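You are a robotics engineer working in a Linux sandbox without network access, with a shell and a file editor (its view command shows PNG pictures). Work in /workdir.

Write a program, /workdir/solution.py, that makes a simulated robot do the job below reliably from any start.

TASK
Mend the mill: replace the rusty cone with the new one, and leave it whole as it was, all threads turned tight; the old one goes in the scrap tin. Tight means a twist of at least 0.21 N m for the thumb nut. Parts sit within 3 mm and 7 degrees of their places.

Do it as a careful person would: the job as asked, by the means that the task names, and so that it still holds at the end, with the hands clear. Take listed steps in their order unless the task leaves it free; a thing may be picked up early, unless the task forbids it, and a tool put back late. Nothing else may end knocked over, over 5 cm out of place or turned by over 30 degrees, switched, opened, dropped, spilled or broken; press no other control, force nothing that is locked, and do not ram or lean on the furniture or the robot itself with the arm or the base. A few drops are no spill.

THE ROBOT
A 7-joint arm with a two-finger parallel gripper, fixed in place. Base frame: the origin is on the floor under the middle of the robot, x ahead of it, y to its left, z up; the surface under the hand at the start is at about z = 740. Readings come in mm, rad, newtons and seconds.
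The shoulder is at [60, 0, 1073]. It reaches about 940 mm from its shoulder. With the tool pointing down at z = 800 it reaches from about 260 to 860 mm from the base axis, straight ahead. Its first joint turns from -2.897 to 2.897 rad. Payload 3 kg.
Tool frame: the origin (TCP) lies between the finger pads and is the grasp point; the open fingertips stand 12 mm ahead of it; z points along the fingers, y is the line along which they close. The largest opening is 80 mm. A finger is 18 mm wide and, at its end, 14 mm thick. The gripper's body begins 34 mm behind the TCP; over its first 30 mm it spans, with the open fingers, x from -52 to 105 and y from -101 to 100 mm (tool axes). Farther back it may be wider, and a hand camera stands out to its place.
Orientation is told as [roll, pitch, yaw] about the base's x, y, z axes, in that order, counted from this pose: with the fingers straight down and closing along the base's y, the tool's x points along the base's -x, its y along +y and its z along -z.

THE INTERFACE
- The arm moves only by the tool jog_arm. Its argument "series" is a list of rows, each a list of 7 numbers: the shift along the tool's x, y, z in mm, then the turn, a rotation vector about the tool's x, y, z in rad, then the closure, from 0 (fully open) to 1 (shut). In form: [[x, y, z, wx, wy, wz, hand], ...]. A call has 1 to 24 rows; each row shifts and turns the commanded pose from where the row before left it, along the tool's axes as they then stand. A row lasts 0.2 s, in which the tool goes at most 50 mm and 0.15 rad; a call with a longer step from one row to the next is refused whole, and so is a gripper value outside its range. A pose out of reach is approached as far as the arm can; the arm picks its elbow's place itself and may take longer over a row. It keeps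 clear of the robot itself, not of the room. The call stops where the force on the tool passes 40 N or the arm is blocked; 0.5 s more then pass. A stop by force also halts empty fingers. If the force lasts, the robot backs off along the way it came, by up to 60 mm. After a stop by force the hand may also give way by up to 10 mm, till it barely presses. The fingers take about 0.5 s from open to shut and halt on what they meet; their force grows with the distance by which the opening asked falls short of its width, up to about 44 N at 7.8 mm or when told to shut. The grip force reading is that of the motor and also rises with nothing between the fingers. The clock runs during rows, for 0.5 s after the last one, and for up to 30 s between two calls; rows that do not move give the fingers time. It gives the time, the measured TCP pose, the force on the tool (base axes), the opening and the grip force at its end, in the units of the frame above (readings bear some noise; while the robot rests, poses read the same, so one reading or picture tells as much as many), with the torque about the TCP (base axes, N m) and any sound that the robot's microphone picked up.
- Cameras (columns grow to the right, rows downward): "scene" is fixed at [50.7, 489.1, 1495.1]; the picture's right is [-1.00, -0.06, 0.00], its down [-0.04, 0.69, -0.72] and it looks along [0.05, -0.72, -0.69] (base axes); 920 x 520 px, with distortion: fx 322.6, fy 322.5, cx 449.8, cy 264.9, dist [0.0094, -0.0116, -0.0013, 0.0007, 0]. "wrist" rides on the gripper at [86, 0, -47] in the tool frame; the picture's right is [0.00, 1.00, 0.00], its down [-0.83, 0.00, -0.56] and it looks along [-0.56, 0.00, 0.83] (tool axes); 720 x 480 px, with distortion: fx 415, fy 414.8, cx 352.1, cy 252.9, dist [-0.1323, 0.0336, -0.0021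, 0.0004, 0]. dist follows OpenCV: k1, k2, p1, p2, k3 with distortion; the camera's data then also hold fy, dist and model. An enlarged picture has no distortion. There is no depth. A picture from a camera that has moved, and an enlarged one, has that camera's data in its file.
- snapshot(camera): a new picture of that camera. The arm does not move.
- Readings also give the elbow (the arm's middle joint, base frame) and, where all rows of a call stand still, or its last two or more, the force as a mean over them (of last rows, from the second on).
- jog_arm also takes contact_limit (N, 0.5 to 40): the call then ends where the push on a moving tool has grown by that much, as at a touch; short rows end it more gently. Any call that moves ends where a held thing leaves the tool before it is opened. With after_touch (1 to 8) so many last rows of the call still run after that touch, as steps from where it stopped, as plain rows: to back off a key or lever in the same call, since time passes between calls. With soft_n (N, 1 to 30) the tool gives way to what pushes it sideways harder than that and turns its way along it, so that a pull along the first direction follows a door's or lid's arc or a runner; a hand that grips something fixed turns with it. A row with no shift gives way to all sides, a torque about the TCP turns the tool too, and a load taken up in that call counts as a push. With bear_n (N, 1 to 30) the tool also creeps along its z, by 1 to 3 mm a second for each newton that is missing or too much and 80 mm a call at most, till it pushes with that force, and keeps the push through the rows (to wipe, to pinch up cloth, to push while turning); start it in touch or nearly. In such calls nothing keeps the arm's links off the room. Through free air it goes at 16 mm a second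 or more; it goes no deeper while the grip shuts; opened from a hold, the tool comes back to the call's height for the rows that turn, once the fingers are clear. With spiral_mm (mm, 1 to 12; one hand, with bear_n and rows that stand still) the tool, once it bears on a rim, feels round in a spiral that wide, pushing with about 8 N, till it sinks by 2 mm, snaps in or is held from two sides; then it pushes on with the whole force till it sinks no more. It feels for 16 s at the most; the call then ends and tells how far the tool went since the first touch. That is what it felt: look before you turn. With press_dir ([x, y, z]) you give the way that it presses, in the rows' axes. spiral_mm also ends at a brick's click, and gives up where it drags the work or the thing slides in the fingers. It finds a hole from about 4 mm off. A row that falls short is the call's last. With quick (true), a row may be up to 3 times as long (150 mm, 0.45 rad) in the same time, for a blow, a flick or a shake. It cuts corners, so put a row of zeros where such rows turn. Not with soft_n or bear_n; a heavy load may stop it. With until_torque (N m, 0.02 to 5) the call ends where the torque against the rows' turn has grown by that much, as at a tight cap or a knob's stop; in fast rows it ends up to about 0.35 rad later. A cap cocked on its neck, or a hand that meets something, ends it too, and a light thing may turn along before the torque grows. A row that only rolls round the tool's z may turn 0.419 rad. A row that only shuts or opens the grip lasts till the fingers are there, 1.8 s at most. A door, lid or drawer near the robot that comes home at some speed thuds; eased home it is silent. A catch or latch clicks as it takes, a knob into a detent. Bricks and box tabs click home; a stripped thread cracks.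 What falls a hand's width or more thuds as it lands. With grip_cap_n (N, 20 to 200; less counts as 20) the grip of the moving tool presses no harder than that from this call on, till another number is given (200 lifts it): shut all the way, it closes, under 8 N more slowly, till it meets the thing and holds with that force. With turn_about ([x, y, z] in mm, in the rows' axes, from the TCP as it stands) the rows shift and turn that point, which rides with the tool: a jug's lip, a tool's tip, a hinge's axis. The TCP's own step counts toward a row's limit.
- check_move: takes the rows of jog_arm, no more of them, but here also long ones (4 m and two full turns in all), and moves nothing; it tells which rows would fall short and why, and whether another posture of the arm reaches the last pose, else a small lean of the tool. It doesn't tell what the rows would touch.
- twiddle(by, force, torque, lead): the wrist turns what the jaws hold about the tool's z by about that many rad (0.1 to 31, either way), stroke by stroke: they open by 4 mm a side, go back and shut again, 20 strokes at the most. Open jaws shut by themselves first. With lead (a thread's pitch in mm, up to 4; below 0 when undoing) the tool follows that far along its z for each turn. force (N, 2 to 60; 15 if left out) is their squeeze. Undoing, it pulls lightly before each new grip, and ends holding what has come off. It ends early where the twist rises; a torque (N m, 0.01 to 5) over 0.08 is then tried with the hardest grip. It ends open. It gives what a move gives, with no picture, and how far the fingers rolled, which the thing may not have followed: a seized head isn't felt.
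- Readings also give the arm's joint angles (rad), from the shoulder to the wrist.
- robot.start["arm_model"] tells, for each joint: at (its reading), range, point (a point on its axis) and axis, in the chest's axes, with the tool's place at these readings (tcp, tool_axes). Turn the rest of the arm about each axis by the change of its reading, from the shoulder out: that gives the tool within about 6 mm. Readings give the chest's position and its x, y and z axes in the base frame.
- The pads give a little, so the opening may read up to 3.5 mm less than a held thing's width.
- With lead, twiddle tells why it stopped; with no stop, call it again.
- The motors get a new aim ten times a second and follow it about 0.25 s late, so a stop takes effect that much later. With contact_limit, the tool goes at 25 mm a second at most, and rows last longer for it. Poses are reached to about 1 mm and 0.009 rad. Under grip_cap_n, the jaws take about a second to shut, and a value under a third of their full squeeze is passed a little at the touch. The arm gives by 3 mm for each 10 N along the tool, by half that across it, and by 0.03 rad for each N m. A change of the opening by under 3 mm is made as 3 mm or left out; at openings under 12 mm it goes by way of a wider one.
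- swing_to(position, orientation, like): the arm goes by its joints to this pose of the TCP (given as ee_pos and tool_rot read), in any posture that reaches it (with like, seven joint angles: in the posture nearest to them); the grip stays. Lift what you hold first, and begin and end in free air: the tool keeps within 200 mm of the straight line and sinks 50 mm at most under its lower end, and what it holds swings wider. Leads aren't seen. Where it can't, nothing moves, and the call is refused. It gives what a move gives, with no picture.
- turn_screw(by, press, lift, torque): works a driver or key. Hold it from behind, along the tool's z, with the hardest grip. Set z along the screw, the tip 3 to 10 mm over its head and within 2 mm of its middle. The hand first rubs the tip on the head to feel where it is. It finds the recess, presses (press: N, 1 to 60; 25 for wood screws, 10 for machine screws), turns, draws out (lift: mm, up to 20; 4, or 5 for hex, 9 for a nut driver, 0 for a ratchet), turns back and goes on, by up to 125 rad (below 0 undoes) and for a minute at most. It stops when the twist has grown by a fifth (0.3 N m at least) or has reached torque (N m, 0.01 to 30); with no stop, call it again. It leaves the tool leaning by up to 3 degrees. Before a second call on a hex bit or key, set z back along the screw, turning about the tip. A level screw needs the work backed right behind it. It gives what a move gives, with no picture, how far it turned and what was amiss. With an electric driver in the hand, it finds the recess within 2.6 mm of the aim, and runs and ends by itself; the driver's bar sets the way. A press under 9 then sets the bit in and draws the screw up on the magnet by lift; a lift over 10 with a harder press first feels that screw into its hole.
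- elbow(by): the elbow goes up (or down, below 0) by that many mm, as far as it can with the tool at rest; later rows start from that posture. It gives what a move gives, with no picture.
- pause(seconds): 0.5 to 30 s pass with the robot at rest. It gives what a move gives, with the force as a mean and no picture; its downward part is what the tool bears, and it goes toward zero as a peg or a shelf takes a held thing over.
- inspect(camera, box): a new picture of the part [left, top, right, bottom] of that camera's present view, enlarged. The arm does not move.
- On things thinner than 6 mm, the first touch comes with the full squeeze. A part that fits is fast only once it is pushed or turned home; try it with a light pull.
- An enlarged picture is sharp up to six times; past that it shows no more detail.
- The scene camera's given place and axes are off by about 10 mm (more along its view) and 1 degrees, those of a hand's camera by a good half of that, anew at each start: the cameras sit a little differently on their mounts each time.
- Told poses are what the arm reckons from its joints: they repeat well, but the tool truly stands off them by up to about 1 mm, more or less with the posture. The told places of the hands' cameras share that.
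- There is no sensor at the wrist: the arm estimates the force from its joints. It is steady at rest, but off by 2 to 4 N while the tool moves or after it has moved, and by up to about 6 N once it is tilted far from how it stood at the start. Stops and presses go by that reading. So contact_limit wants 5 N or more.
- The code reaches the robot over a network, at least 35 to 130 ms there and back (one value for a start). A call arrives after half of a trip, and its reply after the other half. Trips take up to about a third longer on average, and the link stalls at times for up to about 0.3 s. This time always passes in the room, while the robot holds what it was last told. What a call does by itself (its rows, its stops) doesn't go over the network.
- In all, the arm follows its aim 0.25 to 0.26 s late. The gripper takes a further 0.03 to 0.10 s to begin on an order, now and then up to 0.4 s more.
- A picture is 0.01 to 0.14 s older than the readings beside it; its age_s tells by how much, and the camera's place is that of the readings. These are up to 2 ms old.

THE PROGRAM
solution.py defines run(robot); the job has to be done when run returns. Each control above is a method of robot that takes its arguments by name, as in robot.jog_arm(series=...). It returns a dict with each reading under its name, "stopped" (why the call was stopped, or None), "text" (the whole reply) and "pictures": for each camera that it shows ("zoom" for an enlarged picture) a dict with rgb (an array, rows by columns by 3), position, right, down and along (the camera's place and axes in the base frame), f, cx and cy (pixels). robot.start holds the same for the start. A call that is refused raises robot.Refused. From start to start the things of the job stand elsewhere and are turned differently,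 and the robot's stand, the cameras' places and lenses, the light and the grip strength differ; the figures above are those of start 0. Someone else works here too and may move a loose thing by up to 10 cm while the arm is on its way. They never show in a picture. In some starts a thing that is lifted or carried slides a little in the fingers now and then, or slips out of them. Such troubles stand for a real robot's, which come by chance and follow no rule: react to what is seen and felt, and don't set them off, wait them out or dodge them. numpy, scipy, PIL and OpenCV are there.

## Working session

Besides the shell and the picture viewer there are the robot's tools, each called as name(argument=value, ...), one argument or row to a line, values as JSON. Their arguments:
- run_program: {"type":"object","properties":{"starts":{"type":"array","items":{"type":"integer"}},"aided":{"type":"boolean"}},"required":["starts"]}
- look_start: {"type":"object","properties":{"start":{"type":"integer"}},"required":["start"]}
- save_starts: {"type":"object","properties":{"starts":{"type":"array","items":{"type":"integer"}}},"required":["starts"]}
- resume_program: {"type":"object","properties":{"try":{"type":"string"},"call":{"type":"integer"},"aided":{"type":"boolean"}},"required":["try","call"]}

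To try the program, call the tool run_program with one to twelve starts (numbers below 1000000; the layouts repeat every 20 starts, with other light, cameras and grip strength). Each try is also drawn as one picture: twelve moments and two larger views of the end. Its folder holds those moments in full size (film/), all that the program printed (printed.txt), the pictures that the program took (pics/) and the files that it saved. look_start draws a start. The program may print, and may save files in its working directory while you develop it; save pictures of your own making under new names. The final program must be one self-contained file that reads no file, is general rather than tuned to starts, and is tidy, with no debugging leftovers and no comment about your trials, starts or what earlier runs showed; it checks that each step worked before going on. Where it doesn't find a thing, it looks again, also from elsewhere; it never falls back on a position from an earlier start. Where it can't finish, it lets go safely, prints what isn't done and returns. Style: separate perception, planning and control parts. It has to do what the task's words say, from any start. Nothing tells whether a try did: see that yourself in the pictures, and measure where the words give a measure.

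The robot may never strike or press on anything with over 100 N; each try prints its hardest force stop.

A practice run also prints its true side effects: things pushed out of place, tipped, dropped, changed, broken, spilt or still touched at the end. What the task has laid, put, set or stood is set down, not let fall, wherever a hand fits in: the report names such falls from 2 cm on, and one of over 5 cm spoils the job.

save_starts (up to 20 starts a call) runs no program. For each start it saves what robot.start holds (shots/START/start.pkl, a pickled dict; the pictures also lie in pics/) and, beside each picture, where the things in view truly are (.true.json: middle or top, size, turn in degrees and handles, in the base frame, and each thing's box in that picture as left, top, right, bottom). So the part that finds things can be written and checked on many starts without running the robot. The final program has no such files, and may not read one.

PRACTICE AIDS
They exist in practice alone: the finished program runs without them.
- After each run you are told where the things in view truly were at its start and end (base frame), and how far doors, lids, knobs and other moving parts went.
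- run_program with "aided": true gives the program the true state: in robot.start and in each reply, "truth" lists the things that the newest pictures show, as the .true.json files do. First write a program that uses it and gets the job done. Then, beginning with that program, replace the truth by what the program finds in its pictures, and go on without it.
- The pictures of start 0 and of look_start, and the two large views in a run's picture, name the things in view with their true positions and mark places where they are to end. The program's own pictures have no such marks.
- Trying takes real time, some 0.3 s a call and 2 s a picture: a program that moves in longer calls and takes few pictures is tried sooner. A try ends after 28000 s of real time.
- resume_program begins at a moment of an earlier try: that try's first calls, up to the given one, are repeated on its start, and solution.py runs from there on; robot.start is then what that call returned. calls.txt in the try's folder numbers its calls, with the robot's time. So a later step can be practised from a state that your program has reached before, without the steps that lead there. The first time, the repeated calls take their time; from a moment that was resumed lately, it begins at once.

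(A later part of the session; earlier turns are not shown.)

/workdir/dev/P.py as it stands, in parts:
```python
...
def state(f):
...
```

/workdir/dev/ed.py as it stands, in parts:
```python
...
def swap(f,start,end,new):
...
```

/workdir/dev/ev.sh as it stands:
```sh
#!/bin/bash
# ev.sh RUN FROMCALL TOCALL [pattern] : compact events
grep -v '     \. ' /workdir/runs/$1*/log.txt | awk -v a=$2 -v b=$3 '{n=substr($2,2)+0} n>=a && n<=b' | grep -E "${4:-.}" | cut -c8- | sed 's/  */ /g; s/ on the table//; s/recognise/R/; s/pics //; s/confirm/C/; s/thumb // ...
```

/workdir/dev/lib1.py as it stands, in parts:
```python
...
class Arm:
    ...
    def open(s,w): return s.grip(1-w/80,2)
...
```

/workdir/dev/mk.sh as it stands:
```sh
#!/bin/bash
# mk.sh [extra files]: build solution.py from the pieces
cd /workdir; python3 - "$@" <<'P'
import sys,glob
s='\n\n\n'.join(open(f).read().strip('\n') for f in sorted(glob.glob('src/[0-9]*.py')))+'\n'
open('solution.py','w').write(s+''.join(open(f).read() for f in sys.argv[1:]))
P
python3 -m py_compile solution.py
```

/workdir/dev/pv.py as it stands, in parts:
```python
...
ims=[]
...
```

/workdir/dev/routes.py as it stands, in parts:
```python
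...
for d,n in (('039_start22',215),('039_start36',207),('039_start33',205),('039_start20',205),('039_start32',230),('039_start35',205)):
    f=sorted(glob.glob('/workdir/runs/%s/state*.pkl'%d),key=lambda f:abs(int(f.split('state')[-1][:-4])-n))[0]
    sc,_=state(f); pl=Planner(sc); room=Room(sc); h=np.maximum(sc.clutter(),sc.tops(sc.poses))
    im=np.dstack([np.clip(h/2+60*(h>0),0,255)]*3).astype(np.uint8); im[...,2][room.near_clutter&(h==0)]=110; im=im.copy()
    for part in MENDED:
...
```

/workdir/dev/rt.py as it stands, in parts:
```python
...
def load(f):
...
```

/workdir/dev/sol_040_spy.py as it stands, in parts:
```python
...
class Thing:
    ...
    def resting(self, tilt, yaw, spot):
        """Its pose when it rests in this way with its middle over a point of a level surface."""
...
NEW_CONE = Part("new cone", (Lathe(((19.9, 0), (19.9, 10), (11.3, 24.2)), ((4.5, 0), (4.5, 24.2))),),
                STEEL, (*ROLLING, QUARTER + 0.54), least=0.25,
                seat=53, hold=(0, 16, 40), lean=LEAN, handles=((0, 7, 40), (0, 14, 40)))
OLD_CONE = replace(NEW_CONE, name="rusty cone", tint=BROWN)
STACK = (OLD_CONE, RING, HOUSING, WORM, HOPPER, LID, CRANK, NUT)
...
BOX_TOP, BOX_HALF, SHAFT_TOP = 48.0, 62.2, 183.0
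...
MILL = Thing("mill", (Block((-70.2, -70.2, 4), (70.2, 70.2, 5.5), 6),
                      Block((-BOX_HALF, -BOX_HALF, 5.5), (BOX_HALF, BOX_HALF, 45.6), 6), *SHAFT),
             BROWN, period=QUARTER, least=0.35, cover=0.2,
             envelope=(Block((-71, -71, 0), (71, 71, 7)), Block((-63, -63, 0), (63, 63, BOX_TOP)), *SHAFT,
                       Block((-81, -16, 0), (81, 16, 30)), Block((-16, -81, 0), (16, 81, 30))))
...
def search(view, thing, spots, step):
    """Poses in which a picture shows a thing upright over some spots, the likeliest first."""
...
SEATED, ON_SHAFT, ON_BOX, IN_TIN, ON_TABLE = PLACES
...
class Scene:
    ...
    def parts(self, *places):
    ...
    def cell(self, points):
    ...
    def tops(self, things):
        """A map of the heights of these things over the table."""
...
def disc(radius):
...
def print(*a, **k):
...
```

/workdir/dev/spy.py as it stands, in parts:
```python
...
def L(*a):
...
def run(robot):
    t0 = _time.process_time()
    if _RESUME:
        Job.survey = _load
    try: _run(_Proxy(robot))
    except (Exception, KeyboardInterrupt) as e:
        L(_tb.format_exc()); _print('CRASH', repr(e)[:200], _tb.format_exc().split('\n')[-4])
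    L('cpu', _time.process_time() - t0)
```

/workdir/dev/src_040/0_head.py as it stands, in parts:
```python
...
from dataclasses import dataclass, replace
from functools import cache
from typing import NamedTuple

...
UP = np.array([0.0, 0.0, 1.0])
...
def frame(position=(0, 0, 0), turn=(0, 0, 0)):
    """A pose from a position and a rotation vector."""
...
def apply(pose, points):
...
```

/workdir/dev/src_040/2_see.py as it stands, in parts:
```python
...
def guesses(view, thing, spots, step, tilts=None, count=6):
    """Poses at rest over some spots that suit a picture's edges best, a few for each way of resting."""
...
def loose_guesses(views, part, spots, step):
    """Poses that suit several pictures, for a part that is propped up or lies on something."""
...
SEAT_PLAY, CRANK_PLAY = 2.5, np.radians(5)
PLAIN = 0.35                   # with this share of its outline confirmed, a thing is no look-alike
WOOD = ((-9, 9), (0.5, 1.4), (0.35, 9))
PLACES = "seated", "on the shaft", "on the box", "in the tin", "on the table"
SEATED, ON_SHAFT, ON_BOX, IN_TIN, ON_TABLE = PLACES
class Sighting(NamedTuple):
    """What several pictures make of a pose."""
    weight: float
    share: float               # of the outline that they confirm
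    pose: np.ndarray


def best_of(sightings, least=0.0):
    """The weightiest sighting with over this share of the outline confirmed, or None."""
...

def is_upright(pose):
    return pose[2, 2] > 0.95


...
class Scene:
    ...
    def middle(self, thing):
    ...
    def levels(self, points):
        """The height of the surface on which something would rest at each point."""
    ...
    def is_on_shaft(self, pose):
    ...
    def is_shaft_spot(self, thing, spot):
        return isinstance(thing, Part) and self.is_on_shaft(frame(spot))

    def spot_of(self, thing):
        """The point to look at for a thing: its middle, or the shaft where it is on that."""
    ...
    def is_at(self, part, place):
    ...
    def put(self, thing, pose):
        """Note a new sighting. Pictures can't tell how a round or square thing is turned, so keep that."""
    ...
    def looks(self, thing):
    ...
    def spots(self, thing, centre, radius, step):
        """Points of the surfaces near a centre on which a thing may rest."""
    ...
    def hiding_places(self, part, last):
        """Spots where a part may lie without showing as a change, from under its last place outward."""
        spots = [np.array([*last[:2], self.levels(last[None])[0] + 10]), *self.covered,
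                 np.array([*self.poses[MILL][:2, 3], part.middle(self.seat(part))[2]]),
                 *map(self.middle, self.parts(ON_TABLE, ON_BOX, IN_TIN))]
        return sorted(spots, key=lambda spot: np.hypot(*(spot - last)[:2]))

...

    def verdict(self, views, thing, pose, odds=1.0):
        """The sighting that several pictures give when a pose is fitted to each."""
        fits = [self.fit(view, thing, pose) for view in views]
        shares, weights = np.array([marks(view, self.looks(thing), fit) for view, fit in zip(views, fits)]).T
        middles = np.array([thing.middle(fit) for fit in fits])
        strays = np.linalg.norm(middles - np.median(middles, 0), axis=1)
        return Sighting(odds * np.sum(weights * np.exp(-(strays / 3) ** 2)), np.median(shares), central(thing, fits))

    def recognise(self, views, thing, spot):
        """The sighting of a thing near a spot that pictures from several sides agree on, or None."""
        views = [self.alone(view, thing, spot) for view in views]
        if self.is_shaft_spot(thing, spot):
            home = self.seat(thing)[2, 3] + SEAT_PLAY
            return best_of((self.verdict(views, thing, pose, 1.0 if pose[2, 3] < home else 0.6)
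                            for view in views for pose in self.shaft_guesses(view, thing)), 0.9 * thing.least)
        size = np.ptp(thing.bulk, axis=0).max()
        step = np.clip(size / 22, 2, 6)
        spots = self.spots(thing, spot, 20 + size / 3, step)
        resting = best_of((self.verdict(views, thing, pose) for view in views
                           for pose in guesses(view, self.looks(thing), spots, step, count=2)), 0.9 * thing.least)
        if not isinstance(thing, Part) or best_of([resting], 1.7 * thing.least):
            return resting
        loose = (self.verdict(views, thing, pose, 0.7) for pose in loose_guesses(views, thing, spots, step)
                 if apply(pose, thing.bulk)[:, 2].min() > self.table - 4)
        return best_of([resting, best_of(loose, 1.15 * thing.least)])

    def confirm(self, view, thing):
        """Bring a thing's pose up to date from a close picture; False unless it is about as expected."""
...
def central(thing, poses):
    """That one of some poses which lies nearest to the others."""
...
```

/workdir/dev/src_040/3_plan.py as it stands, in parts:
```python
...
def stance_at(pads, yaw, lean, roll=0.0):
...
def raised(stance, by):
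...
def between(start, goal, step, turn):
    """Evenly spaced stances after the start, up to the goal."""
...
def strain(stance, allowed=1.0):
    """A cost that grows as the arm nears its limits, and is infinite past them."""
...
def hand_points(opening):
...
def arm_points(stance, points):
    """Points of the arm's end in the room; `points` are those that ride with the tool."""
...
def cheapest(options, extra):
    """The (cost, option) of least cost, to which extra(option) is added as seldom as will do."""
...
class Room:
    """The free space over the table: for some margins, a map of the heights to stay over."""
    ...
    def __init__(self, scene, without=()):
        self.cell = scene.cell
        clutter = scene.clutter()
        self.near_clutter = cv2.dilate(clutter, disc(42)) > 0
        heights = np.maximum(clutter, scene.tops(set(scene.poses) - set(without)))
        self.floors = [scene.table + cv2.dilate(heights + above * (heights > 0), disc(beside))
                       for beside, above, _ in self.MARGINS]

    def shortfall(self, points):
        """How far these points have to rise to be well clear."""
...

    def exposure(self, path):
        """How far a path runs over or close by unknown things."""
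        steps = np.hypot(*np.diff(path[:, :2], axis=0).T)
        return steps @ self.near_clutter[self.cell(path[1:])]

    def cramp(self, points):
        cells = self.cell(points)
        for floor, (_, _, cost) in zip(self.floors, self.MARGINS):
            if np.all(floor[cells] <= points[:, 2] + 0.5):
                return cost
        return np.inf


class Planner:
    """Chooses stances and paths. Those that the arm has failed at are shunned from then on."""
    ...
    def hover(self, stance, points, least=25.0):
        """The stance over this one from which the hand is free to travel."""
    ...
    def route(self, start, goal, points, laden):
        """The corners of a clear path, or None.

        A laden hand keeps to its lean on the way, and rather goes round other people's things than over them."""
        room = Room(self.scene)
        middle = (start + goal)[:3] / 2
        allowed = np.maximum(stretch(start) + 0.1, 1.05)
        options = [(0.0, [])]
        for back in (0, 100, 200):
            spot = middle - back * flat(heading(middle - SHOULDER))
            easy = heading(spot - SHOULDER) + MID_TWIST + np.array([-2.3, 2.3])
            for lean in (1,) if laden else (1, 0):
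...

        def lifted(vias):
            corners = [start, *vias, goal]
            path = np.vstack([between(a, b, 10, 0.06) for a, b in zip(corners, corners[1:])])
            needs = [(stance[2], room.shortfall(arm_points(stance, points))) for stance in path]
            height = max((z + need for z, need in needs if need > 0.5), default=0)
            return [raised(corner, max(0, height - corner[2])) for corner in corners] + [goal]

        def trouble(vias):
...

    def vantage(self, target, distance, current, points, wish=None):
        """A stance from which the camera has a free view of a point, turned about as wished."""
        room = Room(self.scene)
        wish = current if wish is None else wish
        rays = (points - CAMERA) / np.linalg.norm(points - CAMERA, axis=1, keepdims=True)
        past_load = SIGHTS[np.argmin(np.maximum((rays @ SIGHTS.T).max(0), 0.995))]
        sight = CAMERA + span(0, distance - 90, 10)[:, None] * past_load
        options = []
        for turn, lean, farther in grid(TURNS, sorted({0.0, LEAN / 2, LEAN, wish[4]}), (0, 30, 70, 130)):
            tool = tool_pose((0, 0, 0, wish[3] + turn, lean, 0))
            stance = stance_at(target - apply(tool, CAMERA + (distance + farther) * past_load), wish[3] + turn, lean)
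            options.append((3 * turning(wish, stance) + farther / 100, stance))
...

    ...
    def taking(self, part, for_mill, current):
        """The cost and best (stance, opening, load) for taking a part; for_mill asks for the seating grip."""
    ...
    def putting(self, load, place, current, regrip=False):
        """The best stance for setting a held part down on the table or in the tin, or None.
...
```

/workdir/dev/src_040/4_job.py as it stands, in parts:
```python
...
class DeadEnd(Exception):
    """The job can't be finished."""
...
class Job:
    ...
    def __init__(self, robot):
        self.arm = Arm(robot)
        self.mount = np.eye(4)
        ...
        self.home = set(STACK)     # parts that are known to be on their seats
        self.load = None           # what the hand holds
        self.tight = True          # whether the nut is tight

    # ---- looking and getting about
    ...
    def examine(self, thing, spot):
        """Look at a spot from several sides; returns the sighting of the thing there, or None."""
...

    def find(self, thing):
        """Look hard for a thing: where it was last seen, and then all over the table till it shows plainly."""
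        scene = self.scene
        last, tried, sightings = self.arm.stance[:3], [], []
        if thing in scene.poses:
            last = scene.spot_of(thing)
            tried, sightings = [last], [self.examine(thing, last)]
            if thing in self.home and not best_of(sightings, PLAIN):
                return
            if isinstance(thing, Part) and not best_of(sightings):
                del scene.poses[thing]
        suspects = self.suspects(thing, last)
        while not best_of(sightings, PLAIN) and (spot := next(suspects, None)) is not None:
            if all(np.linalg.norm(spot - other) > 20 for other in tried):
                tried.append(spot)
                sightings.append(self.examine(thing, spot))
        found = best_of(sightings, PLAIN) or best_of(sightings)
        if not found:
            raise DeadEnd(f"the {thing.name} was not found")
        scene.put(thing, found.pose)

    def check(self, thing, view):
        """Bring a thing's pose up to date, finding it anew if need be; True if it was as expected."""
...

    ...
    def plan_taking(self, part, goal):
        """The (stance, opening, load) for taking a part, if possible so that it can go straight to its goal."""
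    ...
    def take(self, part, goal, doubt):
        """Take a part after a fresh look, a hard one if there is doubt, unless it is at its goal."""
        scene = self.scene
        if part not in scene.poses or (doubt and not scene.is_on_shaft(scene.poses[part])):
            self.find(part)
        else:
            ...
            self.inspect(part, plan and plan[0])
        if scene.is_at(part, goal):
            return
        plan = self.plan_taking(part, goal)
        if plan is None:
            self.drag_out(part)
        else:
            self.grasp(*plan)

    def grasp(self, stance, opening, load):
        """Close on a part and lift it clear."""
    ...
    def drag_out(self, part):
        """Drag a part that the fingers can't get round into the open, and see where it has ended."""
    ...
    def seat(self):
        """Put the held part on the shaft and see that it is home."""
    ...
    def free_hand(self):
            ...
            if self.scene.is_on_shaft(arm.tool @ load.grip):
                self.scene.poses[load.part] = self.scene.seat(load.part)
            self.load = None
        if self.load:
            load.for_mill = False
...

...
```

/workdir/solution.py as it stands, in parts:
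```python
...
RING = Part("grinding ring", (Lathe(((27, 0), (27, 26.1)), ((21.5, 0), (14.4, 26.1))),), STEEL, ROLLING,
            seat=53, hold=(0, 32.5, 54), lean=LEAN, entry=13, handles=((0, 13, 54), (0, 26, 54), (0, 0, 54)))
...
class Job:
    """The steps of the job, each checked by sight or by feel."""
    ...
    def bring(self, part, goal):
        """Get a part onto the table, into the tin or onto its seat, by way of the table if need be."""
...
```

```bash
cd /workdir; cat > dev/shares.py <<'E'
import re,glob,sys,numpy as np,collections
D=collections.defaultdict(list)
for f in sorted(sum((glob.glob('/workdir/runs/%s_*/log.txt'%r) for r in sys.argv[1:]),[])):
    for l in open(f):
        m=re.search(r'recognise (.*) True pics.* sup \[([^\]]*)\] w (\d+) \[([^\]]*)\] err \[([^\]]*)\] tilt (\S+)/(\S+)',l)
        if not m or int(re.search(r'#(\d+)',l).group(1))<30: continue
        s=np.median([float(v) for v in m.group(2).split()]); e=np.linalg.norm([float(v) for v in m.group(5).split()])
        if 'OLD' in l and e>6 and '041_start13' not in f: continue
        D[m.group(1),e<6 and abs(float(m.group(6))-float(m.group(7)))<25].append('%.0f/%s%s'%(s,m.group(3),'' if m.group(7)=='0' else 't'))
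for k in sorted(D): print(k,' '.join(sorted(D[k])[:22]),len(D[k]))
E
python3 dev/shares.py 038 039 041; cat dev/P.py | head -40; cat dev/mc.py | head -70
```

```text
('crank', True) 46/179 56/59 56/73t 57/78 58/83 58/89t 59/337t 59/73 60/339t 60/350t 60/68t 60/72t 60/74 60/87 61/73t 62/92 62/95t 63/71t 64/102t 64/399 64/96 66/391 25
('feed worm', False) 78/558 80/512 2
('feed worm', True) 37/113t 40/122t 42/100t 42/143t 43/105t 45/144t 47/145t 48/157t 50/251 51/195t 52/201t 76/539 80/543 82/611 14
('grinding ring', np.False_) 44/149t 46/127t 47/147t 48/128t 48/132t 48/137t 49/135t 50/141t 51/147t 51/147t 52/151t 52/159t 58/165t 13
('grinding ring', True) 82/521 86/503 90/616 3
('hopper', True) 43/31t 43/31t 70/18 70/21 70/22 70/34 72/20 7
('housing', True) 68/854t 75/975 78/962 80/882 81/1059 82/821t 6
('lid', True) 66/29 66/30 68/16t 70/23 76/32 5
('new cone', True) 46/106 46/196t 47/224 52/252 54/242t 54/308 56/353 57/319 59/297 60/261 60/273 60/334 60/338 62/342 64/300 64/338 67/317 17
('rusty cone', True) 68/281 74/717t 80/806 3
('thumb nut', True) 57/112t 64/239t 74/273 75/209 76/433t 78/128 78/318 79/199 81/239 9
import sys,glob,json,time,os
os.environ['OPENBLAS_NUM_THREADS']='1'
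sys.path.insert(0,'/workdir/dev')
for f in sorted(glob.glob('/workdir/src/[0-9]*.py')): exec(compile(open(f).read(),f,'exec'))
np.set_printoptions(precision=2,suppress=True,linewidth=200)
def loadpic(f):
    d=json.load(open(f[:-4]+'.json')); d['rgb']=cv2.imread(f)[:,:,::-1].copy(); return d
def runpics(d): return [loadpic(f) for f in sorted(glob.glob(d+'/pics/*wrist.png'),key=lambda f:int(f.split('/')[-1].split('_')[0]))]
def draw(view,bodies,z=2,crop=None,size=None):
    im=cv2.resize(view.rgb,None,fx=z,fy=z,interpolation=cv2.INTER_CUBIC); allp=[]
    im[cv2.resize(view.clear,None,fx=z,fy=z)<0.5]//=2
    for solids,pose in bodies:
        _,px,n=image_edges(view,solids,np.linalg.inv(view.pose)@pose,4.0); allp.append(px)
        for p in px: cv2.circle(im,tuple(((p+0.5)*z*8-4).round().astype(int)),7,(0,255,255),-1,cv2.LINE_AA,3)
    if crop is not None:
        p=allp[0]; c=(p.min(0)+p.max(0))/2*z; h=int((np.ptp(p,axis=0).max()/2+crop)*z)
        im=cv2.getRectSubPix(im,(2*h,2*h),tuple(map(float,c)))
    return cv2.resize(im,size,interpolation=cv2.INTER_AREA) if size else im
def show(ims,cols,out='/workdir/v/a.png'):
    ims=list(ims)
    while len(ims)%cols: ims.append(ims[0]*0)
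    cv2.imwrite(out,np.vstack([np.hstack(ims[i:i+cols]) for i in range(0,len(ims),cols)])[:,:,::-1])
NOM=np.eye(4); NOM[:3,:3]=Rotation.from_matrix(np.array([[0,1,0],[-0.827,0,-0.5625],[-0.5625,0,0.827]]).T).as_matrix(); NOM[:3,3]=(85.8,0,-47.3)
def nofingers(v,w=80,margin=6):
    t=v.told@np.linalg.inv(NOM); return v.without(*(apply(t,finger(sd,w)) for sd in(-1,1)),margin=margin)
import pickle
def state(f):
    poses,corner,bare,ct,mount=pickle.load(open(f,'rb')); names={t.name:t for t in (*STACK,NEW_CONE,TIN,MILL)}
    sc=Scene(poses['mill']); sc.corner=corner; axes=[span(st,st+1280,CELL) for st in corner]; sc.cells=grid(*axes,[sc.table]).reshape(len(axes[0]),-1,3)
    sc.poses={names[k]:p for k,p in poses.items()}; sc.bare=np.unpackbits(bare)[:sc.bare.size].reshape(sc.bare.shape); sc.crank_turn=ct; return sc,mount
# Monte Carlo: how often is there no grip for a dropped part?
from P import *
from multiprocessing import Pool
import collections
def case(a):
    f,seed=a; rng=np.random.default_rng(seed); sc,_=state(f); pl=Planner(sc)
    parked=[p for p in sc.parts(ON_TABLE)]
    part=parked[rng.integers(len(parked))]; home=sc.middle(part); del sc.poses[part]; mill=sc.poses[MILL][:3,3]
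    room=Room(sc); h=np.maximum(sc.clutter(),sc.tops(sc.poses))
    for _ in range(200):
        u=np.clip(rng.uniform(-0.3,1.5),0,1); p=mill+(home-mill)*u+np.r_[rng.normal(0,35,2),0]; p[2]=sc.levels(p[None])[0]
        tilt=0.0 if rng.random()<0.5 else part.tilts[rng.integers(len(part.tilts))]
        pose=part.resting(tilt,rng.uniform(0,6.28),p); b=apply(pose,part.bulk)
        if np.all(h[sc.cell(b)]+sc.table<=b[:,2]+1) and (p[2]==sc.table or sc.over(MILL,BOX_HALF-6,p[None])[0] or sc.over(TIN,TIN_HALF,p[None])[0]): break
    else: return None
    sc.poses[part]=pose; cur=stance_at((560,200,1050),0.5,0); t0=time.process_time()
    c,o=pl.taking(part,False,cur); dt=time.process_time()-t0
    res='ok' if o else 'none'
    if not o:
        if hasattr(pl,'dragging'):
            t1=time.process_time(); d=pl.dragging(part,cur); dt=time.process_time()-t1
            if d is None: res+=' nodrag'
            else:
                sc.poses[part]=frame(d[1][:3]-d[0][:3])@pose; res+=' drag-ok' if pl.taking(part,False,cur)[1] else ' drag-no'
    return res,part.name,round(np.degrees(tilt)),sc.place_of(part),(p-mill).round(),dt,f.split('/')[-2],seed
if __name__=='__main__':
    fs=[]
    for d in glob.glob('/workdir/runs/028_*'):
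        s=sorted(glob.glob(d+'/state*.pkl'),key=lambda f:int(f.split('state')[-1][:-4])); fs+=s[2:12]
    fs.sort(); N=int(sys.argv[1]); rng=np.random.default_rng(0)
    with Pool(2) as P_: R=[r for r in P_.map(case,[(fs[rng.integers(len(fs))],i) for i in range(N)]) if r]
    print(collections.Counter(r[0] for r in R),'time',np.percentile([r[5] for r in R],[50,90,100]))
    for r in R:
        if r[0]!='ok': print(*r[:5],*r[6:])
```

```bash
cd /workdir; cat dev/ed.py; cat dev/res.py; cat > /tmp/e1.py <<'E'
import sys; sys.path.insert(0,'/workdir/dev')
def sub(f,a,b):
    f='/workdir/src/'+f; s=open(f).read(); assert s.count(a)==1,(f,s.count(a),a[:60]); open(f,'w').write(s.replace(a,b))
# ---- planning
sub('0_head.py','from functools import cache\n','from functools import cache, cached_property\n')
sub('3_plan.py','''        self.cell = scene.cell
        clutter = scene.clutter()
        self.near_clutter = cv2.dilate(clutter, disc(42)) > 0
        heights = np.maximum(clutter, scene.tops(set(scene.poses) - set(without)))
''','''        self.scene, self.cell, self.clutter = scene, scene.cell, scene.clutter()
        heights = np.maximum(self.clutter, scene.tops(set(scene.poses) - set(without)))
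''')
sub('3_plan.py','''    def exposure(self, path):
        """How far a path runs over or close by unknown things."""
        steps = np.hypot(*np.diff(path[:, :2], axis=0).T)
        return steps @ self.near_clutter[self.cell(path[1:])]
''','''    @cached_property
    def crowding(self):
        """A map that is 1 over and close by unknown things, and 0.5 round the parts on the table."""
        parked = self.scene.tops(self.scene.parts(ON_TABLE))
        return np.maximum(cv2.dilate(self.clutter, disc(42)) > 0, 0.5 * (cv2.dilate(parked, disc(30)) > 0))

    def exposure(self, path):
        """How far a path runs over things on which a load could fall."""
        return np.hypot(*np.diff(path[:, :2], axis=0).T) @ self.crowding[self.cell(path[1:])]

    def lifted(self, corners, points, glide):
        """The corners of a path, raised to clear all that is in its way.

        With `glide` it sinks toward its end as early as it can, else it comes straight down there."""
        legs = [between(a, b, 10, 0.06) for a, b in zip(corners, corners[1:])]
        path = np.vstack([corners[0], *legs])
        needs = np.array([self.shortfall(arm_points(stance, points)) for stance in path])
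        floors = np.where(needs > 0.5, path[:, 2] + needs, 0)
        heights = np.full(len(path), floors.max())
        if glide and floors.max() > path[-1, 2]:
            left = np.arange(len(path))[::-1] + 1e-6
            heights = np.minimum(heights, path[-1, 2] + left * np.max((floors - path[-1, 2]) / left))
        bends = sorted({*np.cumsum([0, *map(len, legs)]), np.flatnonzero(heights > floors.max() - 0.1)[-1]})
        if glide:
            heights[bends] = np.maximum(heights[bends], [np.interp(bend, bends, heights[bends]) for bend in bends])
        return [raised(path[bend], max(0, heights[bend] - path[bend, 2])) for bend in bends] + [corners[-1]]
''')
E
echo
```

```text
def sub(f,*pairs):
    f='/workdir/src/'+f; s=open(f).read()
    for a,b in pairs:
        assert s.count(a)==1,(f,a,s.count(a)); s=s.replace(a,b)
    open(f,'w').write(s)
def swap(f,start,end,new):
    f='/workdir/src/'+f; s=open(f).read(); assert s.count(start)==1,(start,s.count(start)); i=s.index(start); j=s.index(end,i+1) if end else len(s)
    open(f,'w').write(s[:i]+new+s[j:])
import sys,zlib,base64,re
run,step=sys.argv[1],int(sys.argv[2])
import glob,os
sys.path.insert(0,'/workdir/dev')
lines=[l for l in open(glob.glob(f'/workdir/runs/{run}*')[0]+'/log.txt') if '== bring' in l]
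l=lines[step] ; n=int(re.search(r'#(\d+)',l).group(1)); first=int(sys.argv[3]) if len(sys.argv)>3 else 0
d=glob.glob(f'/workdir/runs/{run}*')[0]
b=base64.b64encode(zlib.compress(open(f'{d}/state{n}.pkl','rb').read())).decode()
open('/workdir/dev/resume.py','w').write(f"\nimport zlib,base64\n_RESUME=(zlib.decompress(base64.b64decode('{b}')),{step+first},{n})\n")
print(l.strip()); print(os.path.basename(d),n); print(open(d+'/calls.txt').read().split('\n')[n-1])
```

```bash
cd /workdir/dev; cat > /tmp/e1.py <<'E'
import sys; sys.path.insert(0,'/workdir/dev')
from ed import *
# ---- planning
sub('0_head.py',('from functools import cache\n','from functools import cache, cached_property\n'))
sub('3_plan.py',('''        self.cell = scene.cell
        clutter = scene.clutter()
        self.near_clutter = cv2.dilate(clutter, disc(42)) > 0
        heights = np.maximum(clutter, scene.tops(set(scene.poses) - set(without)))
''','''        self.scene, self.cell, self.clutter = scene, scene.cell, scene.clutter()
        heights = np.maximum(self.clutter, scene.tops(set(scene.poses) - set(without)))
'''))
swap('3_plan.py','    def exposure(self, path):','    def cramp(self','''    @cached_property
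    def crowding(self):
        """A map that is 1 over and close by unknown things, and 0.5 round the parts on the table."""
        parked = self.scene.tops(self.scene.parts(ON_TABLE))
        return np.maximum(cv2.dilate(self.clutter, disc(42)) > 0, 0.5 * (cv2.dilate(parked, disc(30)) > 0))

    def exposure(self, path):
        """How far a path runs over things on which a load could fall."""
        return np.hypot(*np.diff(path[:, :2], axis=0).T) @ self.crowding[self.cell(path[1:])]

    def lifted(self, corners, points, glide):
        """The corners of a path, raised to clear all that is in its way.

        With `glide` it sinks toward its end as early as it can, else it comes straight down there."""
        legs = [between(a, b, 10, 0.06) for a, b in zip(corners, corners[1:])]
        path = np.vstack([corners[0], *legs])
        needs = np.array([self.shortfall(arm_points(stance, points)) for stance in path])
        floors = np.where(needs > 0.5, path[:, 2] + needs, 0)
        top, end, left = floors.max(), path[-1, 2], np.arange(len(path))[::-1]
        over = floors > end
        sinking = int(np.min(left[over] * (top - end) / (floors[over] - end))) if glide and over.any() else 0
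        heights = np.where(left >= sinking, top, end + (top - end) * left / max(sinking, 1))
        bends = sorted({*np.cumsum([0, *map(len, legs)]), len(path) - 1 - sinking})
        return [raised(path[bend], max(0, heights[bend] - path[bend, 2])) for bend in bends] + [corners[-1]]

''')
sub('3_plan.py',('''        A laden hand keeps to its lean on the way, and rather goes round other people's things than over them."""''',
'''        A laden hand keeps its lean, stays low, and rather goes round things than over them."""'''))
swap('3_plan.py','        def lifted(vias):','    def vantage(','''        def trouble(way):
            corners = room.lifted(*way)
            path = np.vstack([between(a, b, 20, 0.15) for a, b in zip(corners, corners[1:])])
            return 0.5 * max(strain(stance, allowed) for stance in path) + laden * room.exposure(path) / 50

        _, way = cheapest([(cost + (glide != laden), ([start, *vias, goal], points, glide))
                           for cost, vias in options for glide in {laden, False}], trouble)
        return None if way is None else room.lifted(*way)

''')
# ---- perception
sub('2_see.py',
('''PLAIN = 0.35                   # with this share of its outline confirmed, a thing is no look-alike
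''','''PLAIN = 0.35                   # with this share of its outline confirmed, a thing at rest is no look-alike
HANGING = SHAFT_TOP - 15       # the height of a part that has caught on the shaft's tip
'''),
('''    share: float               # of the outline that they confirm
''','''    share: float               # of the outline that they confirm
    plain: bool                # whether that is enough to rule out a look-alike
'''),
('''def is_upright(pose):''','''def likeliest(sightings):
    """The most credible of the sightings at different spots, or None."""
    return max(filter(None, sightings), key=lambda each: (each.plain, each.share), default=None)


def is_upright(pose):'''),
('''        return isinstance(thing, Part) and self.is_on_shaft(frame(spot))
''','''        """Whether a part at this spot would be on its seat, or stuck not far over it."""
        return isinstance(thing, Part) and self.is_on_shaft(frame(spot)) and spot[2] < self.table + thing.seat + 70
'''),
('''        spots = [np.array([*last[:2], self.levels(last[None])[0] + 10]), *self.covered,
                 np.array([*self.poses[MILL][:2, 3], part.middle(self.seat(part))[2]]),
                 *map(self.middle, self.parts(ON_TABLE, ON_BOX, IN_TIN))]
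''','''        spots = [np.array([*last[:2], self.levels(last[None])[0] + 10]), *self.covered,
                 np.array([*self.poses[MILL][:2, 3], part.middle(self.seat(part))[2]]),
                 apply(self.poses[MILL], HANGING * UP), *map(self.middle, self.parts(ON_TABLE, ON_BOX, IN_TIN))]
'''),
('''    def verdict(self, views, thing, pose, odds=1.0):''','''    def verdict(self, views, thing, pose, odds=1.0, plain=PLAIN):'''),
('''        return Sighting(odds * np.sum(weights * np.exp(-(strays / 3) ** 2)), np.median(shares), central(thing, fits))
''','''        weight, share = odds * np.sum(weights * np.exp(-(strays / 3) ** 2)), np.median(shares)
        return Sighting(weight, share, share > plain, central(thing, fits))
'''),
('''        resting = best_of((self.verdict(views, thing, pose) for view in views
                           for pose in guesses(view, self.looks(thing), spots, step, count=2)), 0.9 * thing.least)
        if not isinstance(thing, Part) or best_of([resting], 1.7 * thing.least):
            return resting
        loose = (self.verdict(views, thing, pose, 0.7) for pose in loose_guesses(views, thing, spots, step)
                 if apply(pose, thing.bulk)[:, 2].min() > self.table - 4)
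''','''        resting = best_of((self.verdict(views, thing, pose) for view in views
                           for pose in guesses(view, self.looks(thing), spots, step, count=2)), 0.9 * thing.least)
        if not isinstance(thing, Part) or best_of([resting], 1.7 * thing.least):
            return resting
        spots[:, 2] = np.maximum(spots[:, 2], spot[2] - 45)
        loose = (self.verdict(views, thing, pose, 0.7, 1.6 * thing.least)
                 for pose in loose_guesses(views, thing, spots, step)
                 if apply(pose, thing.bulk)[:, 2].min() > self.table - 4)
'''))
# ---- control
swap('4_job.py','    def find(self, thing):','    def check(self','''    def find(self, thing):
        """Look hard for a thing: where it was last seen, and then all over the table till it shows plainly."""
        scene = self.scene
        last, tried, found = self.arm.stance[:3], [], None
        if thing in scene.poses:
            last = scene.spot_of(thing)
            tried, found = [last], self.examine(thing, last)
            if thing in self.home and not (found and found.plain):
                return
            if isinstance(thing, Part) and not found:
                del scene.poses[thing]
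        suspects = self.suspects(thing, last)
        while not (found and found.plain) and (spot := next(suspects, None)) is not None:
            if all(np.linalg.norm(spot - other) > 20 for other in tried):
                tried.append(spot)
                found = likeliest([found, self.examine(thing, spot)])
        if not found:
            raise DeadEnd(f"the {thing.name} was not found")
        scene.put(thing, found.pose)

''')
sub('4_job.py',
('''        self.load = None           # what the hand holds
''','''        self.load = None           # what the hand holds
        self.fallen = None         # the part that has just slipped out of it
'''),
('''        """Take a part after a fresh look, a hard one if there is doubt, unless it is at its goal."""''',
'''        """Take a part after a fresh look, a hard one if there is doubt, unless it is at its goal.

        One that has fallen into the tin is taken up if it can be, to be set down there properly."""'''),
('''        if scene.is_at(part, goal):
            return
        plan = self.plan_taking(part, goal)
        if plan is None:
            self.drag_out(part)
        else:
            self.grasp(*plan)
''','''        at_goal, fallen, self.fallen = scene.is_at(part, goal), self.fallen, None
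        if at_goal and not (goal == IN_TIN and part is fallen):
            return
        if plan := self.plan_taking(part, goal):
            self.grasp(*plan)
        elif not at_goal:
            self.drag_out(part)
'''),
('''                self.scene.poses[load.part] = self.scene.seat(load.part)
            self.load = None
''','''                self.scene.poses[load.part] = self.scene.seat(load.part)
            self.load, self.fallen = None, load.part
'''))
E
python3 /tmp/e1.py; sed -i 's/room.near_clutter&/(room.crowding>0)\&/' routes.py; cat >> routes.py <<'E'
E
cat > routes2.py <<'E'
from P import *
for d in ('040_start41','040_start46','040_start43'):
    fs=sorted(glob.glob('/workdir/runs/%s/state*.pkl'%d),key=lambda f:int(f.split('state')[-1][:-4]))
    for f,part in zip(fs,STACK[::-1]):
        sc,_=state(f); pl=Planner(sc)
        if part not in sc.parts(SEATED): continue
        c,(st,op,load)=pl.taking(part,True,stance_at((600,200,1000),1.5,0)); sc.poses.pop(part); pts=np.vstack([hand_points(load.width),load.body]); a=pl.hover(st*[1,1,1,1,1,0],pts)
        g=pl.putting(load,ON_TABLE,a); h=pl.hover(g,pts); t0=time.process_time(); r=pl.route(a,h,pts,True); dt=time.process_time()-t0
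        room=Room(sc); path=np.vstack([between(x,y,3,0.02) for x,y in zip([a,*r],r)]); sh=max(room.shortfall(arm_points(s,pts)) for s in path); cr=max(room.cramp(arm_points(s,pts)) for s in path)
        print(d[-2:],part.name,'%.1fs short %.0f cramp %s'%(dt,sh,cr),[tuple(int(v) for v in np.r_[c[:2]-a[:2],c[2]-740]) for c in r[:-1]])
E
python3 routes2.py
```

```text
41 thumb nut 0.2s short 0 cramp 0 [(0, 0, 206), (-20, 28, 206), (-100, 140, 36)]
41 crank 0.2s short 0 cramp 0 [(0, 0, 205), (15, -82, 205), (39, -208, 35)]
41 lid 0.3s short 2 cramp 1 [(0, 0, 215), (-12, 41, 215), (-48, 158, 143), (-179, 259, 45)]
41 hopper 0.2s short 0 cramp 0 [(0, 0, 243), (-89, -30, 243), (-179, -60, 73)]
41 feed worm 0.2s short 4 cramp 1 [(0, 0, 237), (-24, -2, 237), (-240, -20, 67)]
41 housing 0.7s short 3 cramp 1 [(0, 0, 247), (14, -41, 247), (55, -159, 175), (-80, -260, 77)]
41 grinding ring 0.3s short 2 cramp 1 [(0, 0, 227), (-42, -3, 227), (-279, -20, 57)]
41 rusty cone 0.5s short 1 cramp 1 [(0, 0, 212), (-8, 32, 212), (-38, 147, 138), (-160, 239, 42)]
46 thumb nut 0.2s short 0 cramp 0 [(0, 0, 206), (-20, 28, 206), (-100, 140, 36)]
46 crank 0.2s short 1 cramp 1 [(0, 0, 206), (-69, 25, 206), (-188, 70, 36)]
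46 lid 0.4s short 2 cramp 1 [(0, 0, 216), (17, -37, 216), (59, -126, 146), (19, -260, 46)]
46 hopper 0.2s short 4 cramp 1 [(0, 0, 244), (-33, -18, 244), (-180, -100, 74)]
46 feed worm 0.5s short 1 cramp 1 [(0, 0, 238), (8, -23, 238), (54, -151, 160), (-80, -240, 68)]
46 housing 0.5s short 0 cramp 0 [(0, 0, 248), (-50, -3, 248), (-280, -20, 78)]
46 grinding ring 0.5s short 0 cramp 0 [(0, 0, 227), (-36, -24, 227), (-130, -89, 156), (-180, -240, 57)]
46 rusty cone 0.7s short 1 cramp 1 [(0, 0, 213), (-100, -59, 212), (-300, -179, 43)]
43 thumb nut 0.2s short 0 cramp 0 [(0, 0, 206), (-38, 102, 206), (-60, 160, 36)]
43 crank 0.3s short 0 cramp 0 [(0, 0, 206), (22, -66, 206), (39, -118, 154), (-19, -228, 36)]
43 lid 0.4s short 0 cramp 0 [(0, 0, 216), (4, 43, 216), (19, 184, 142), (-140, 280, 46)]
43 hopper 0.2s short 0 cramp 0 [(0, 0, 244), (-38, 14, 244), (-160, 60, 74)]
43 feed worm 0.2s short 0 cramp 0 [(0, 0, 238), (-65, -48, 238), (-160, -120, 68)]
43 housing 0.5s short 3 cramp 1 [(0, 0, 248), (-44, -19, 248), (-125, -54, 181), (-180, -180, 78)]
43 grinding ring 0.2s short 0 cramp 0 [(0, 0, 227), (-74, -15, 227), (-280, -59, 57)]
43 rusty cone 0.7s short 0 cramp 0 [(0, 0, 213), (-18, 31, 212), (-94, 165, 137), (-260, 259, 43)]
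```

```bash
cd /workdir; grep -n '== bring' runs/041_start14/log.txt | cut -c1-70 | cat -n | tail -4; sed -n 436,438p runs/041_start14/calls.txt | cut -c1-100; python3 dev/res.py 041_start14 9; cat >> dev/resume.py <<'E'
_RESUME=(_RESUME[0],_RESUME[1],437)
_l=_load
def _load(s):
    _l(s); s.scene.poses[RING]=s.scene.seat(RING); s.tight=False
E
sed -i 's/if _RESUME:/if _RESUME:/' dev/spy.py; dev/mk.sh dev/spy.py dev/resume.py; cat >> solution.py <<'E'
_mend=Job.mend
def _only(s):
    s.bring(RING,SEATED); L('ring done')
Job.mend=_only
E
```

```text
     7	245: 730.4 #276 == bring grinding ring on the table
     8	268: 767.9 #298 == bring rusty cone in the tin
     9	325: 901.0 #362 == bring new cone seated
    10	378:1044.1 #418 == bring grinding ring seated
436 1068.4 s jog_arm
437 1070.3 s jog_arm
438 1070.8 s check_move
1044.1 #418 == bring grinding ring seated
041_start14 418
418 1044.2 s snapshot
```

resume_program(
  try="041_start14",
  call=437,
  aided=true,
)

```text
start 14: the program ran to its end; ended at 1349 s after 138 calls; force stops 0; side effects: none; picture: runs/042_start14/film.png
truly, at the start (base frame, mm): cone middle [780.0, -23.0, 752.0], turned 140.0 degrees; mill housing middle [660.0, 75.0, 814.0], turned -90.0 degrees; seed hopper middle [660.0, 75.0, 852.0], turned -90.0 degrees; hopper lid middle [660.0, 75.0, 886.0], turned -90.0 degrees; mill crank middle [660.0, 44.0, 915.0], turned -90.0 degrees; thumb nut middle [660.0, 75.0, 919.0], turned -90.0 degrees; scrap tin top [726.0, 257.0, 744.0], turned -114.0 degrees; swivel cover middle [425.0, 235.0, 752.0], turned -92.0 degrees
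truly, at the end (base frame, mm): cone middle [659.0, 75.0, 805.0], turned -126.0 degrees; grinding ring middle [658.0, 76.0, 806.0], turned -57.0 degrees; mill housing middle [519.0, -165.0, 766.0], turned -120.0 degrees; feed worm middle [496.0, -39.0, 767.0], turned 0.0 degrees; seed hopper middle [479.0, 115.0, 768.0], turned -90.0 degrees; hopper lid middle [538.0, 357.0, 752.0], turned -59.0 degrees; mill crank middle [639.0, -183.0, 757.0], turned -92.0 degrees; thumb nut middle [578.0, 254.0, 749.0], turned 130.0 degrees; rusty cone middle [726.0, 257.0, 756.0], turned -102.0 degrees; scrap tin top [726.0, 257.0, 744.0], turned -114.0 degrees; poppy mill middle [654.0, 75.0, 832.0], turned -90.0 degrees; red slider middle [605.0, -65.0, 753.0], turned -100.0 degrees; scrap tin middle [726.0, 257.0, 751.0], turned -114.0 degrees; swivel cover middle [425.0, 235.0, 752.0], turned -92.0 degrees; mill leaflet middle [939.0, -61.0, 873.0], turned -92.0 degrees; pin cap middle [640.0, -303.0, 748.0], turned -90.0 degrees
Mishap: the arm was stopped in row 13: the held thing left the tool; the commanded pose is now the measured one.
The mill is mended and the rusty cone is in the scrap tin.
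```

```bash
cd /workdir; ls runs | tail -3; W=190 dev/ev.sh 042_start14 437 700
```

```text
041_start22
041_start27
042_start14
#437 == bring grinding ring seated
#437 == take grinding ring seated False
#440 C mill True pic 1 [658.9 74.1 739.7] sup 0.54 90.0 
#440 C grinding ring False pic 1 [658.9 74.1 792.7] sup 0.15 seated err [7.9 0.1 -99.3] tilt 68/0
#440 == find grinding ring
#452 R grinding ring False 2 4 true [651.0, 74.0, 905.0] 68 114.0
#465 R grinding ring True 6 4 true [651.0, 74.0, 905.0] 68 114.0 sup [63. 83. 77. 69.] w 252 [650.9 73.4 904.2] err [-0.1 -0.5 -0.8] tilt 68/68
#465 grasp grinding ring any [650.9 73.5 904.2] [13.5 -10. 0. ] 72
#472 == set_down
#477 lower grinding ring -3.4
#479 == find grinding ring
#491 R grinding ring True 10 4 true [359.0, -5.0, 753.0] 0 134.0 sup [91. 89. 93. 92.] w 696 [358.6 -5.2 752.7] err [-0.4 -0.2 -0.3] tilt 0/0
#491 == take grinding ring seated False
#494 C grinding ring True pic 14 [359.1 -5. 739.7] sup 0.91 err [0.1 -0. -0.3] tilt 0/0
#494 grasp grinding ring mill [359.1 -5. 772.2] [-31.8 42. 0. ] 72
#501 == seat
#503 PRINT the arm was stopped in row 13: the held thing left the tool; the commanded pose is now the measured one.
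#503 == free_hand
#506 == take grinding ring seated True
#506 == find grinding ring
#518 R grinding ring True 15 4 true [487.0, 29.0, 753.0] 0 -147.0 sup [85. 83. 84. 89.] w 517 [486.4 28.8 752.7] err [-0.7 -0.2 -0.3] tilt 0/0
#518 taking cost grinding ring True inf
#518 grasp grinding ring any [486.3 28.8 765.7] [120. -4. 0.] 72
#525 == set_down
#532 lower grinding ring 0.1
#534 == find grinding ring
#548 R grinding ring True 19 4 true [720.0, -85.0, 753.0] 0 -132.0 sup [91. 85. 87. 86.] w 579 [720. -85.9 752.7] err [-0. -0.9 -0.3] tilt 0/0
#548 == take grinding ring seated False
#552 C grinding ring True pic 23 [720.1 -86. 739.7] sup 0.89 err [0.1 -1. -0.3] tilt 0/0
#552 grasp grinding ring mill [720.1 -86. 772.2] [-105.2 42. 0. ] 72
#559 == seat
#563 C mill True pic 24 [658.5 74.6 739.7] sup 0.67 89.9 
#570 lower grinding ring 0.7
#575 C mill True pic 25 [658.8 74.6 739.7] sup 0.66 89.9 
#575 ring done
#575 PRINT The mill is mended and the rusty cone is in the scrap tin.
#575 cpu 89.101485498
```

```bash
cd /workdir; grep -n '== bring' runs/041_start15/log.txt | cut -c1-70 | cat -n | sed -n 7,9p; python3 dev/res.py 041_start15 7; cat >> dev/resume.py <<'E'
_RESUME=(_RESUME[0],_RESUME[1],245)
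_l=_load
def _load(s):
    _l(s); s.scene.poses[OLD_CONE]=NEW_CONE.resting(0,0,np.array([811,316,s.scene.table+4])); s.home.discard(OLD_CONE); s.fallen=OLD_CONE; s.tight=False
def _only(s):
    s.find(OLD_CONE); s.bring(OLD_CONE,IN_TIN); raise DeadEnd('test of one step over')
Job.mend=_only
E
dev/mk.sh dev/spy.py dev/resume.py
```

```text
     7	182: 537.3 #199 == bring grinding ring on the table
     8	209: 582.9 #227 == bring rusty cone in the tin
     9	253: 678.6 #280 == bring new cone seated
582.9 #227 == bring rusty cone in the tin
041_start15 227
227 583.0 s snapshot
```

resume_program(
  try="041_start15",
  call=245,
  aided=true,
)

```text
start 15: the program ran to its end; ended at 672 s after 23 calls; force stops 0; side effects: poppymill worn cone was dropped, not set down; picture: runs/043_start15/film.png
truly, at the start (base frame, mm): cone middle [773.0, -89.0, 752.0], turned -91.0 degrees; mill housing middle [710.0, 75.0, 814.0], turned -90.0 degrees; seed hopper middle [710.0, 75.0, 852.0], turned -90.0 degrees; hopper lid middle [710.0, 75.0, 886.0], turned -90.0 degrees; mill crank middle [710.0, 44.0, 915.0], turned -90.0 degrees; thumb nut middle [710.0, 75.0, 919.0], turned -90.0 degrees; scrap tin top [790.0, 342.0, 744.0], turned -62.0 degrees; swivel cover middle [475.0, 235.0, 752.0], turned -92.0 degrees
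truly, at the end (base frame, mm): cone middle [773.0, -89.0, 752.0], turned -91.0 degrees; grinding ring middle [607.0, 242.0, 753.0], turned -89.0 degrees; mill housing middle [510.0, -124.0, 766.0], turned -105.0 degrees; feed worm middle [470.0, 76.0, 767.0], turned -81.0 degrees; seed hopper middle [551.0, -5.0, 768.0], turned -90.0 degrees; hopper lid middle [550.0, 136.0, 752.0], turned -61.0 degrees; mill crank middle [609.0, -183.0, 757.0], turned -92.0 degrees; thumb nut middle [651.0, 274.0, 749.0], turned -50.0 degrees; rusty cone middle [811.0, 316.0, 760.0], turned 130.0 degrees; scrap tin top [791.0, 340.0, 744.0], turned -61.0 degrees; scrap tin middle [791.0, 340.0, 751.0], turned -61.0 degrees; poppy mill middle [704.0, 75.0, 832.0], turned -90.0 degrees; mill leaflet middle [943.0, 19.0, 873.0], turned -94.0 degrees; swivel cover middle [475.0, 235.0, 752.0], turned -92.0 degrees; red slider middle [655.0, -65.0, 753.0], turned -100.0 degrees
Stopped: test of one step over. Not done: the new cone is not seated; the grinding ring is not seated; the housing is not seated; the feed worm is not seated; the hopper is not seated; the lid is not seated; the crank is not seated; the thumb nut is not seated; the thumb nut is not tight.
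```

```bash
cd /workdir; W=190 dev/ev.sh 043_start15 245 700; python3 dev/pv.py 043_start15 1 2 3 4
```

```text
#245 == find rusty cone
#263 R rusty cone True 1 4 true [811.0, 316.0, 760.0] 119 130.0 sup [70. 69. 80. 77.] w 668 [811.3 315.8 759.5] err [0.3 -0.2 -0.5] tilt 119/121
#263 == bring rusty cone in the tin
#263 == take rusty cone in the tin False
#263 taking cost rusty cone False inf
#266 C rusty cone True pic 5 [809.4 325.7 765.7] sup 0.73 in the tin err [0.3 -0.4 -0.5] tilt 119/121
#266 taking cost rusty cone False inf
#266 == free_hand
#268 PRINT Stopped: test of one step over. Not done: the new cone is not seated; the grinding ring is not seated; the housing is not seated; the feed worm is not seated; the hopper is not se
#268 cpu 15.146147571999999
```

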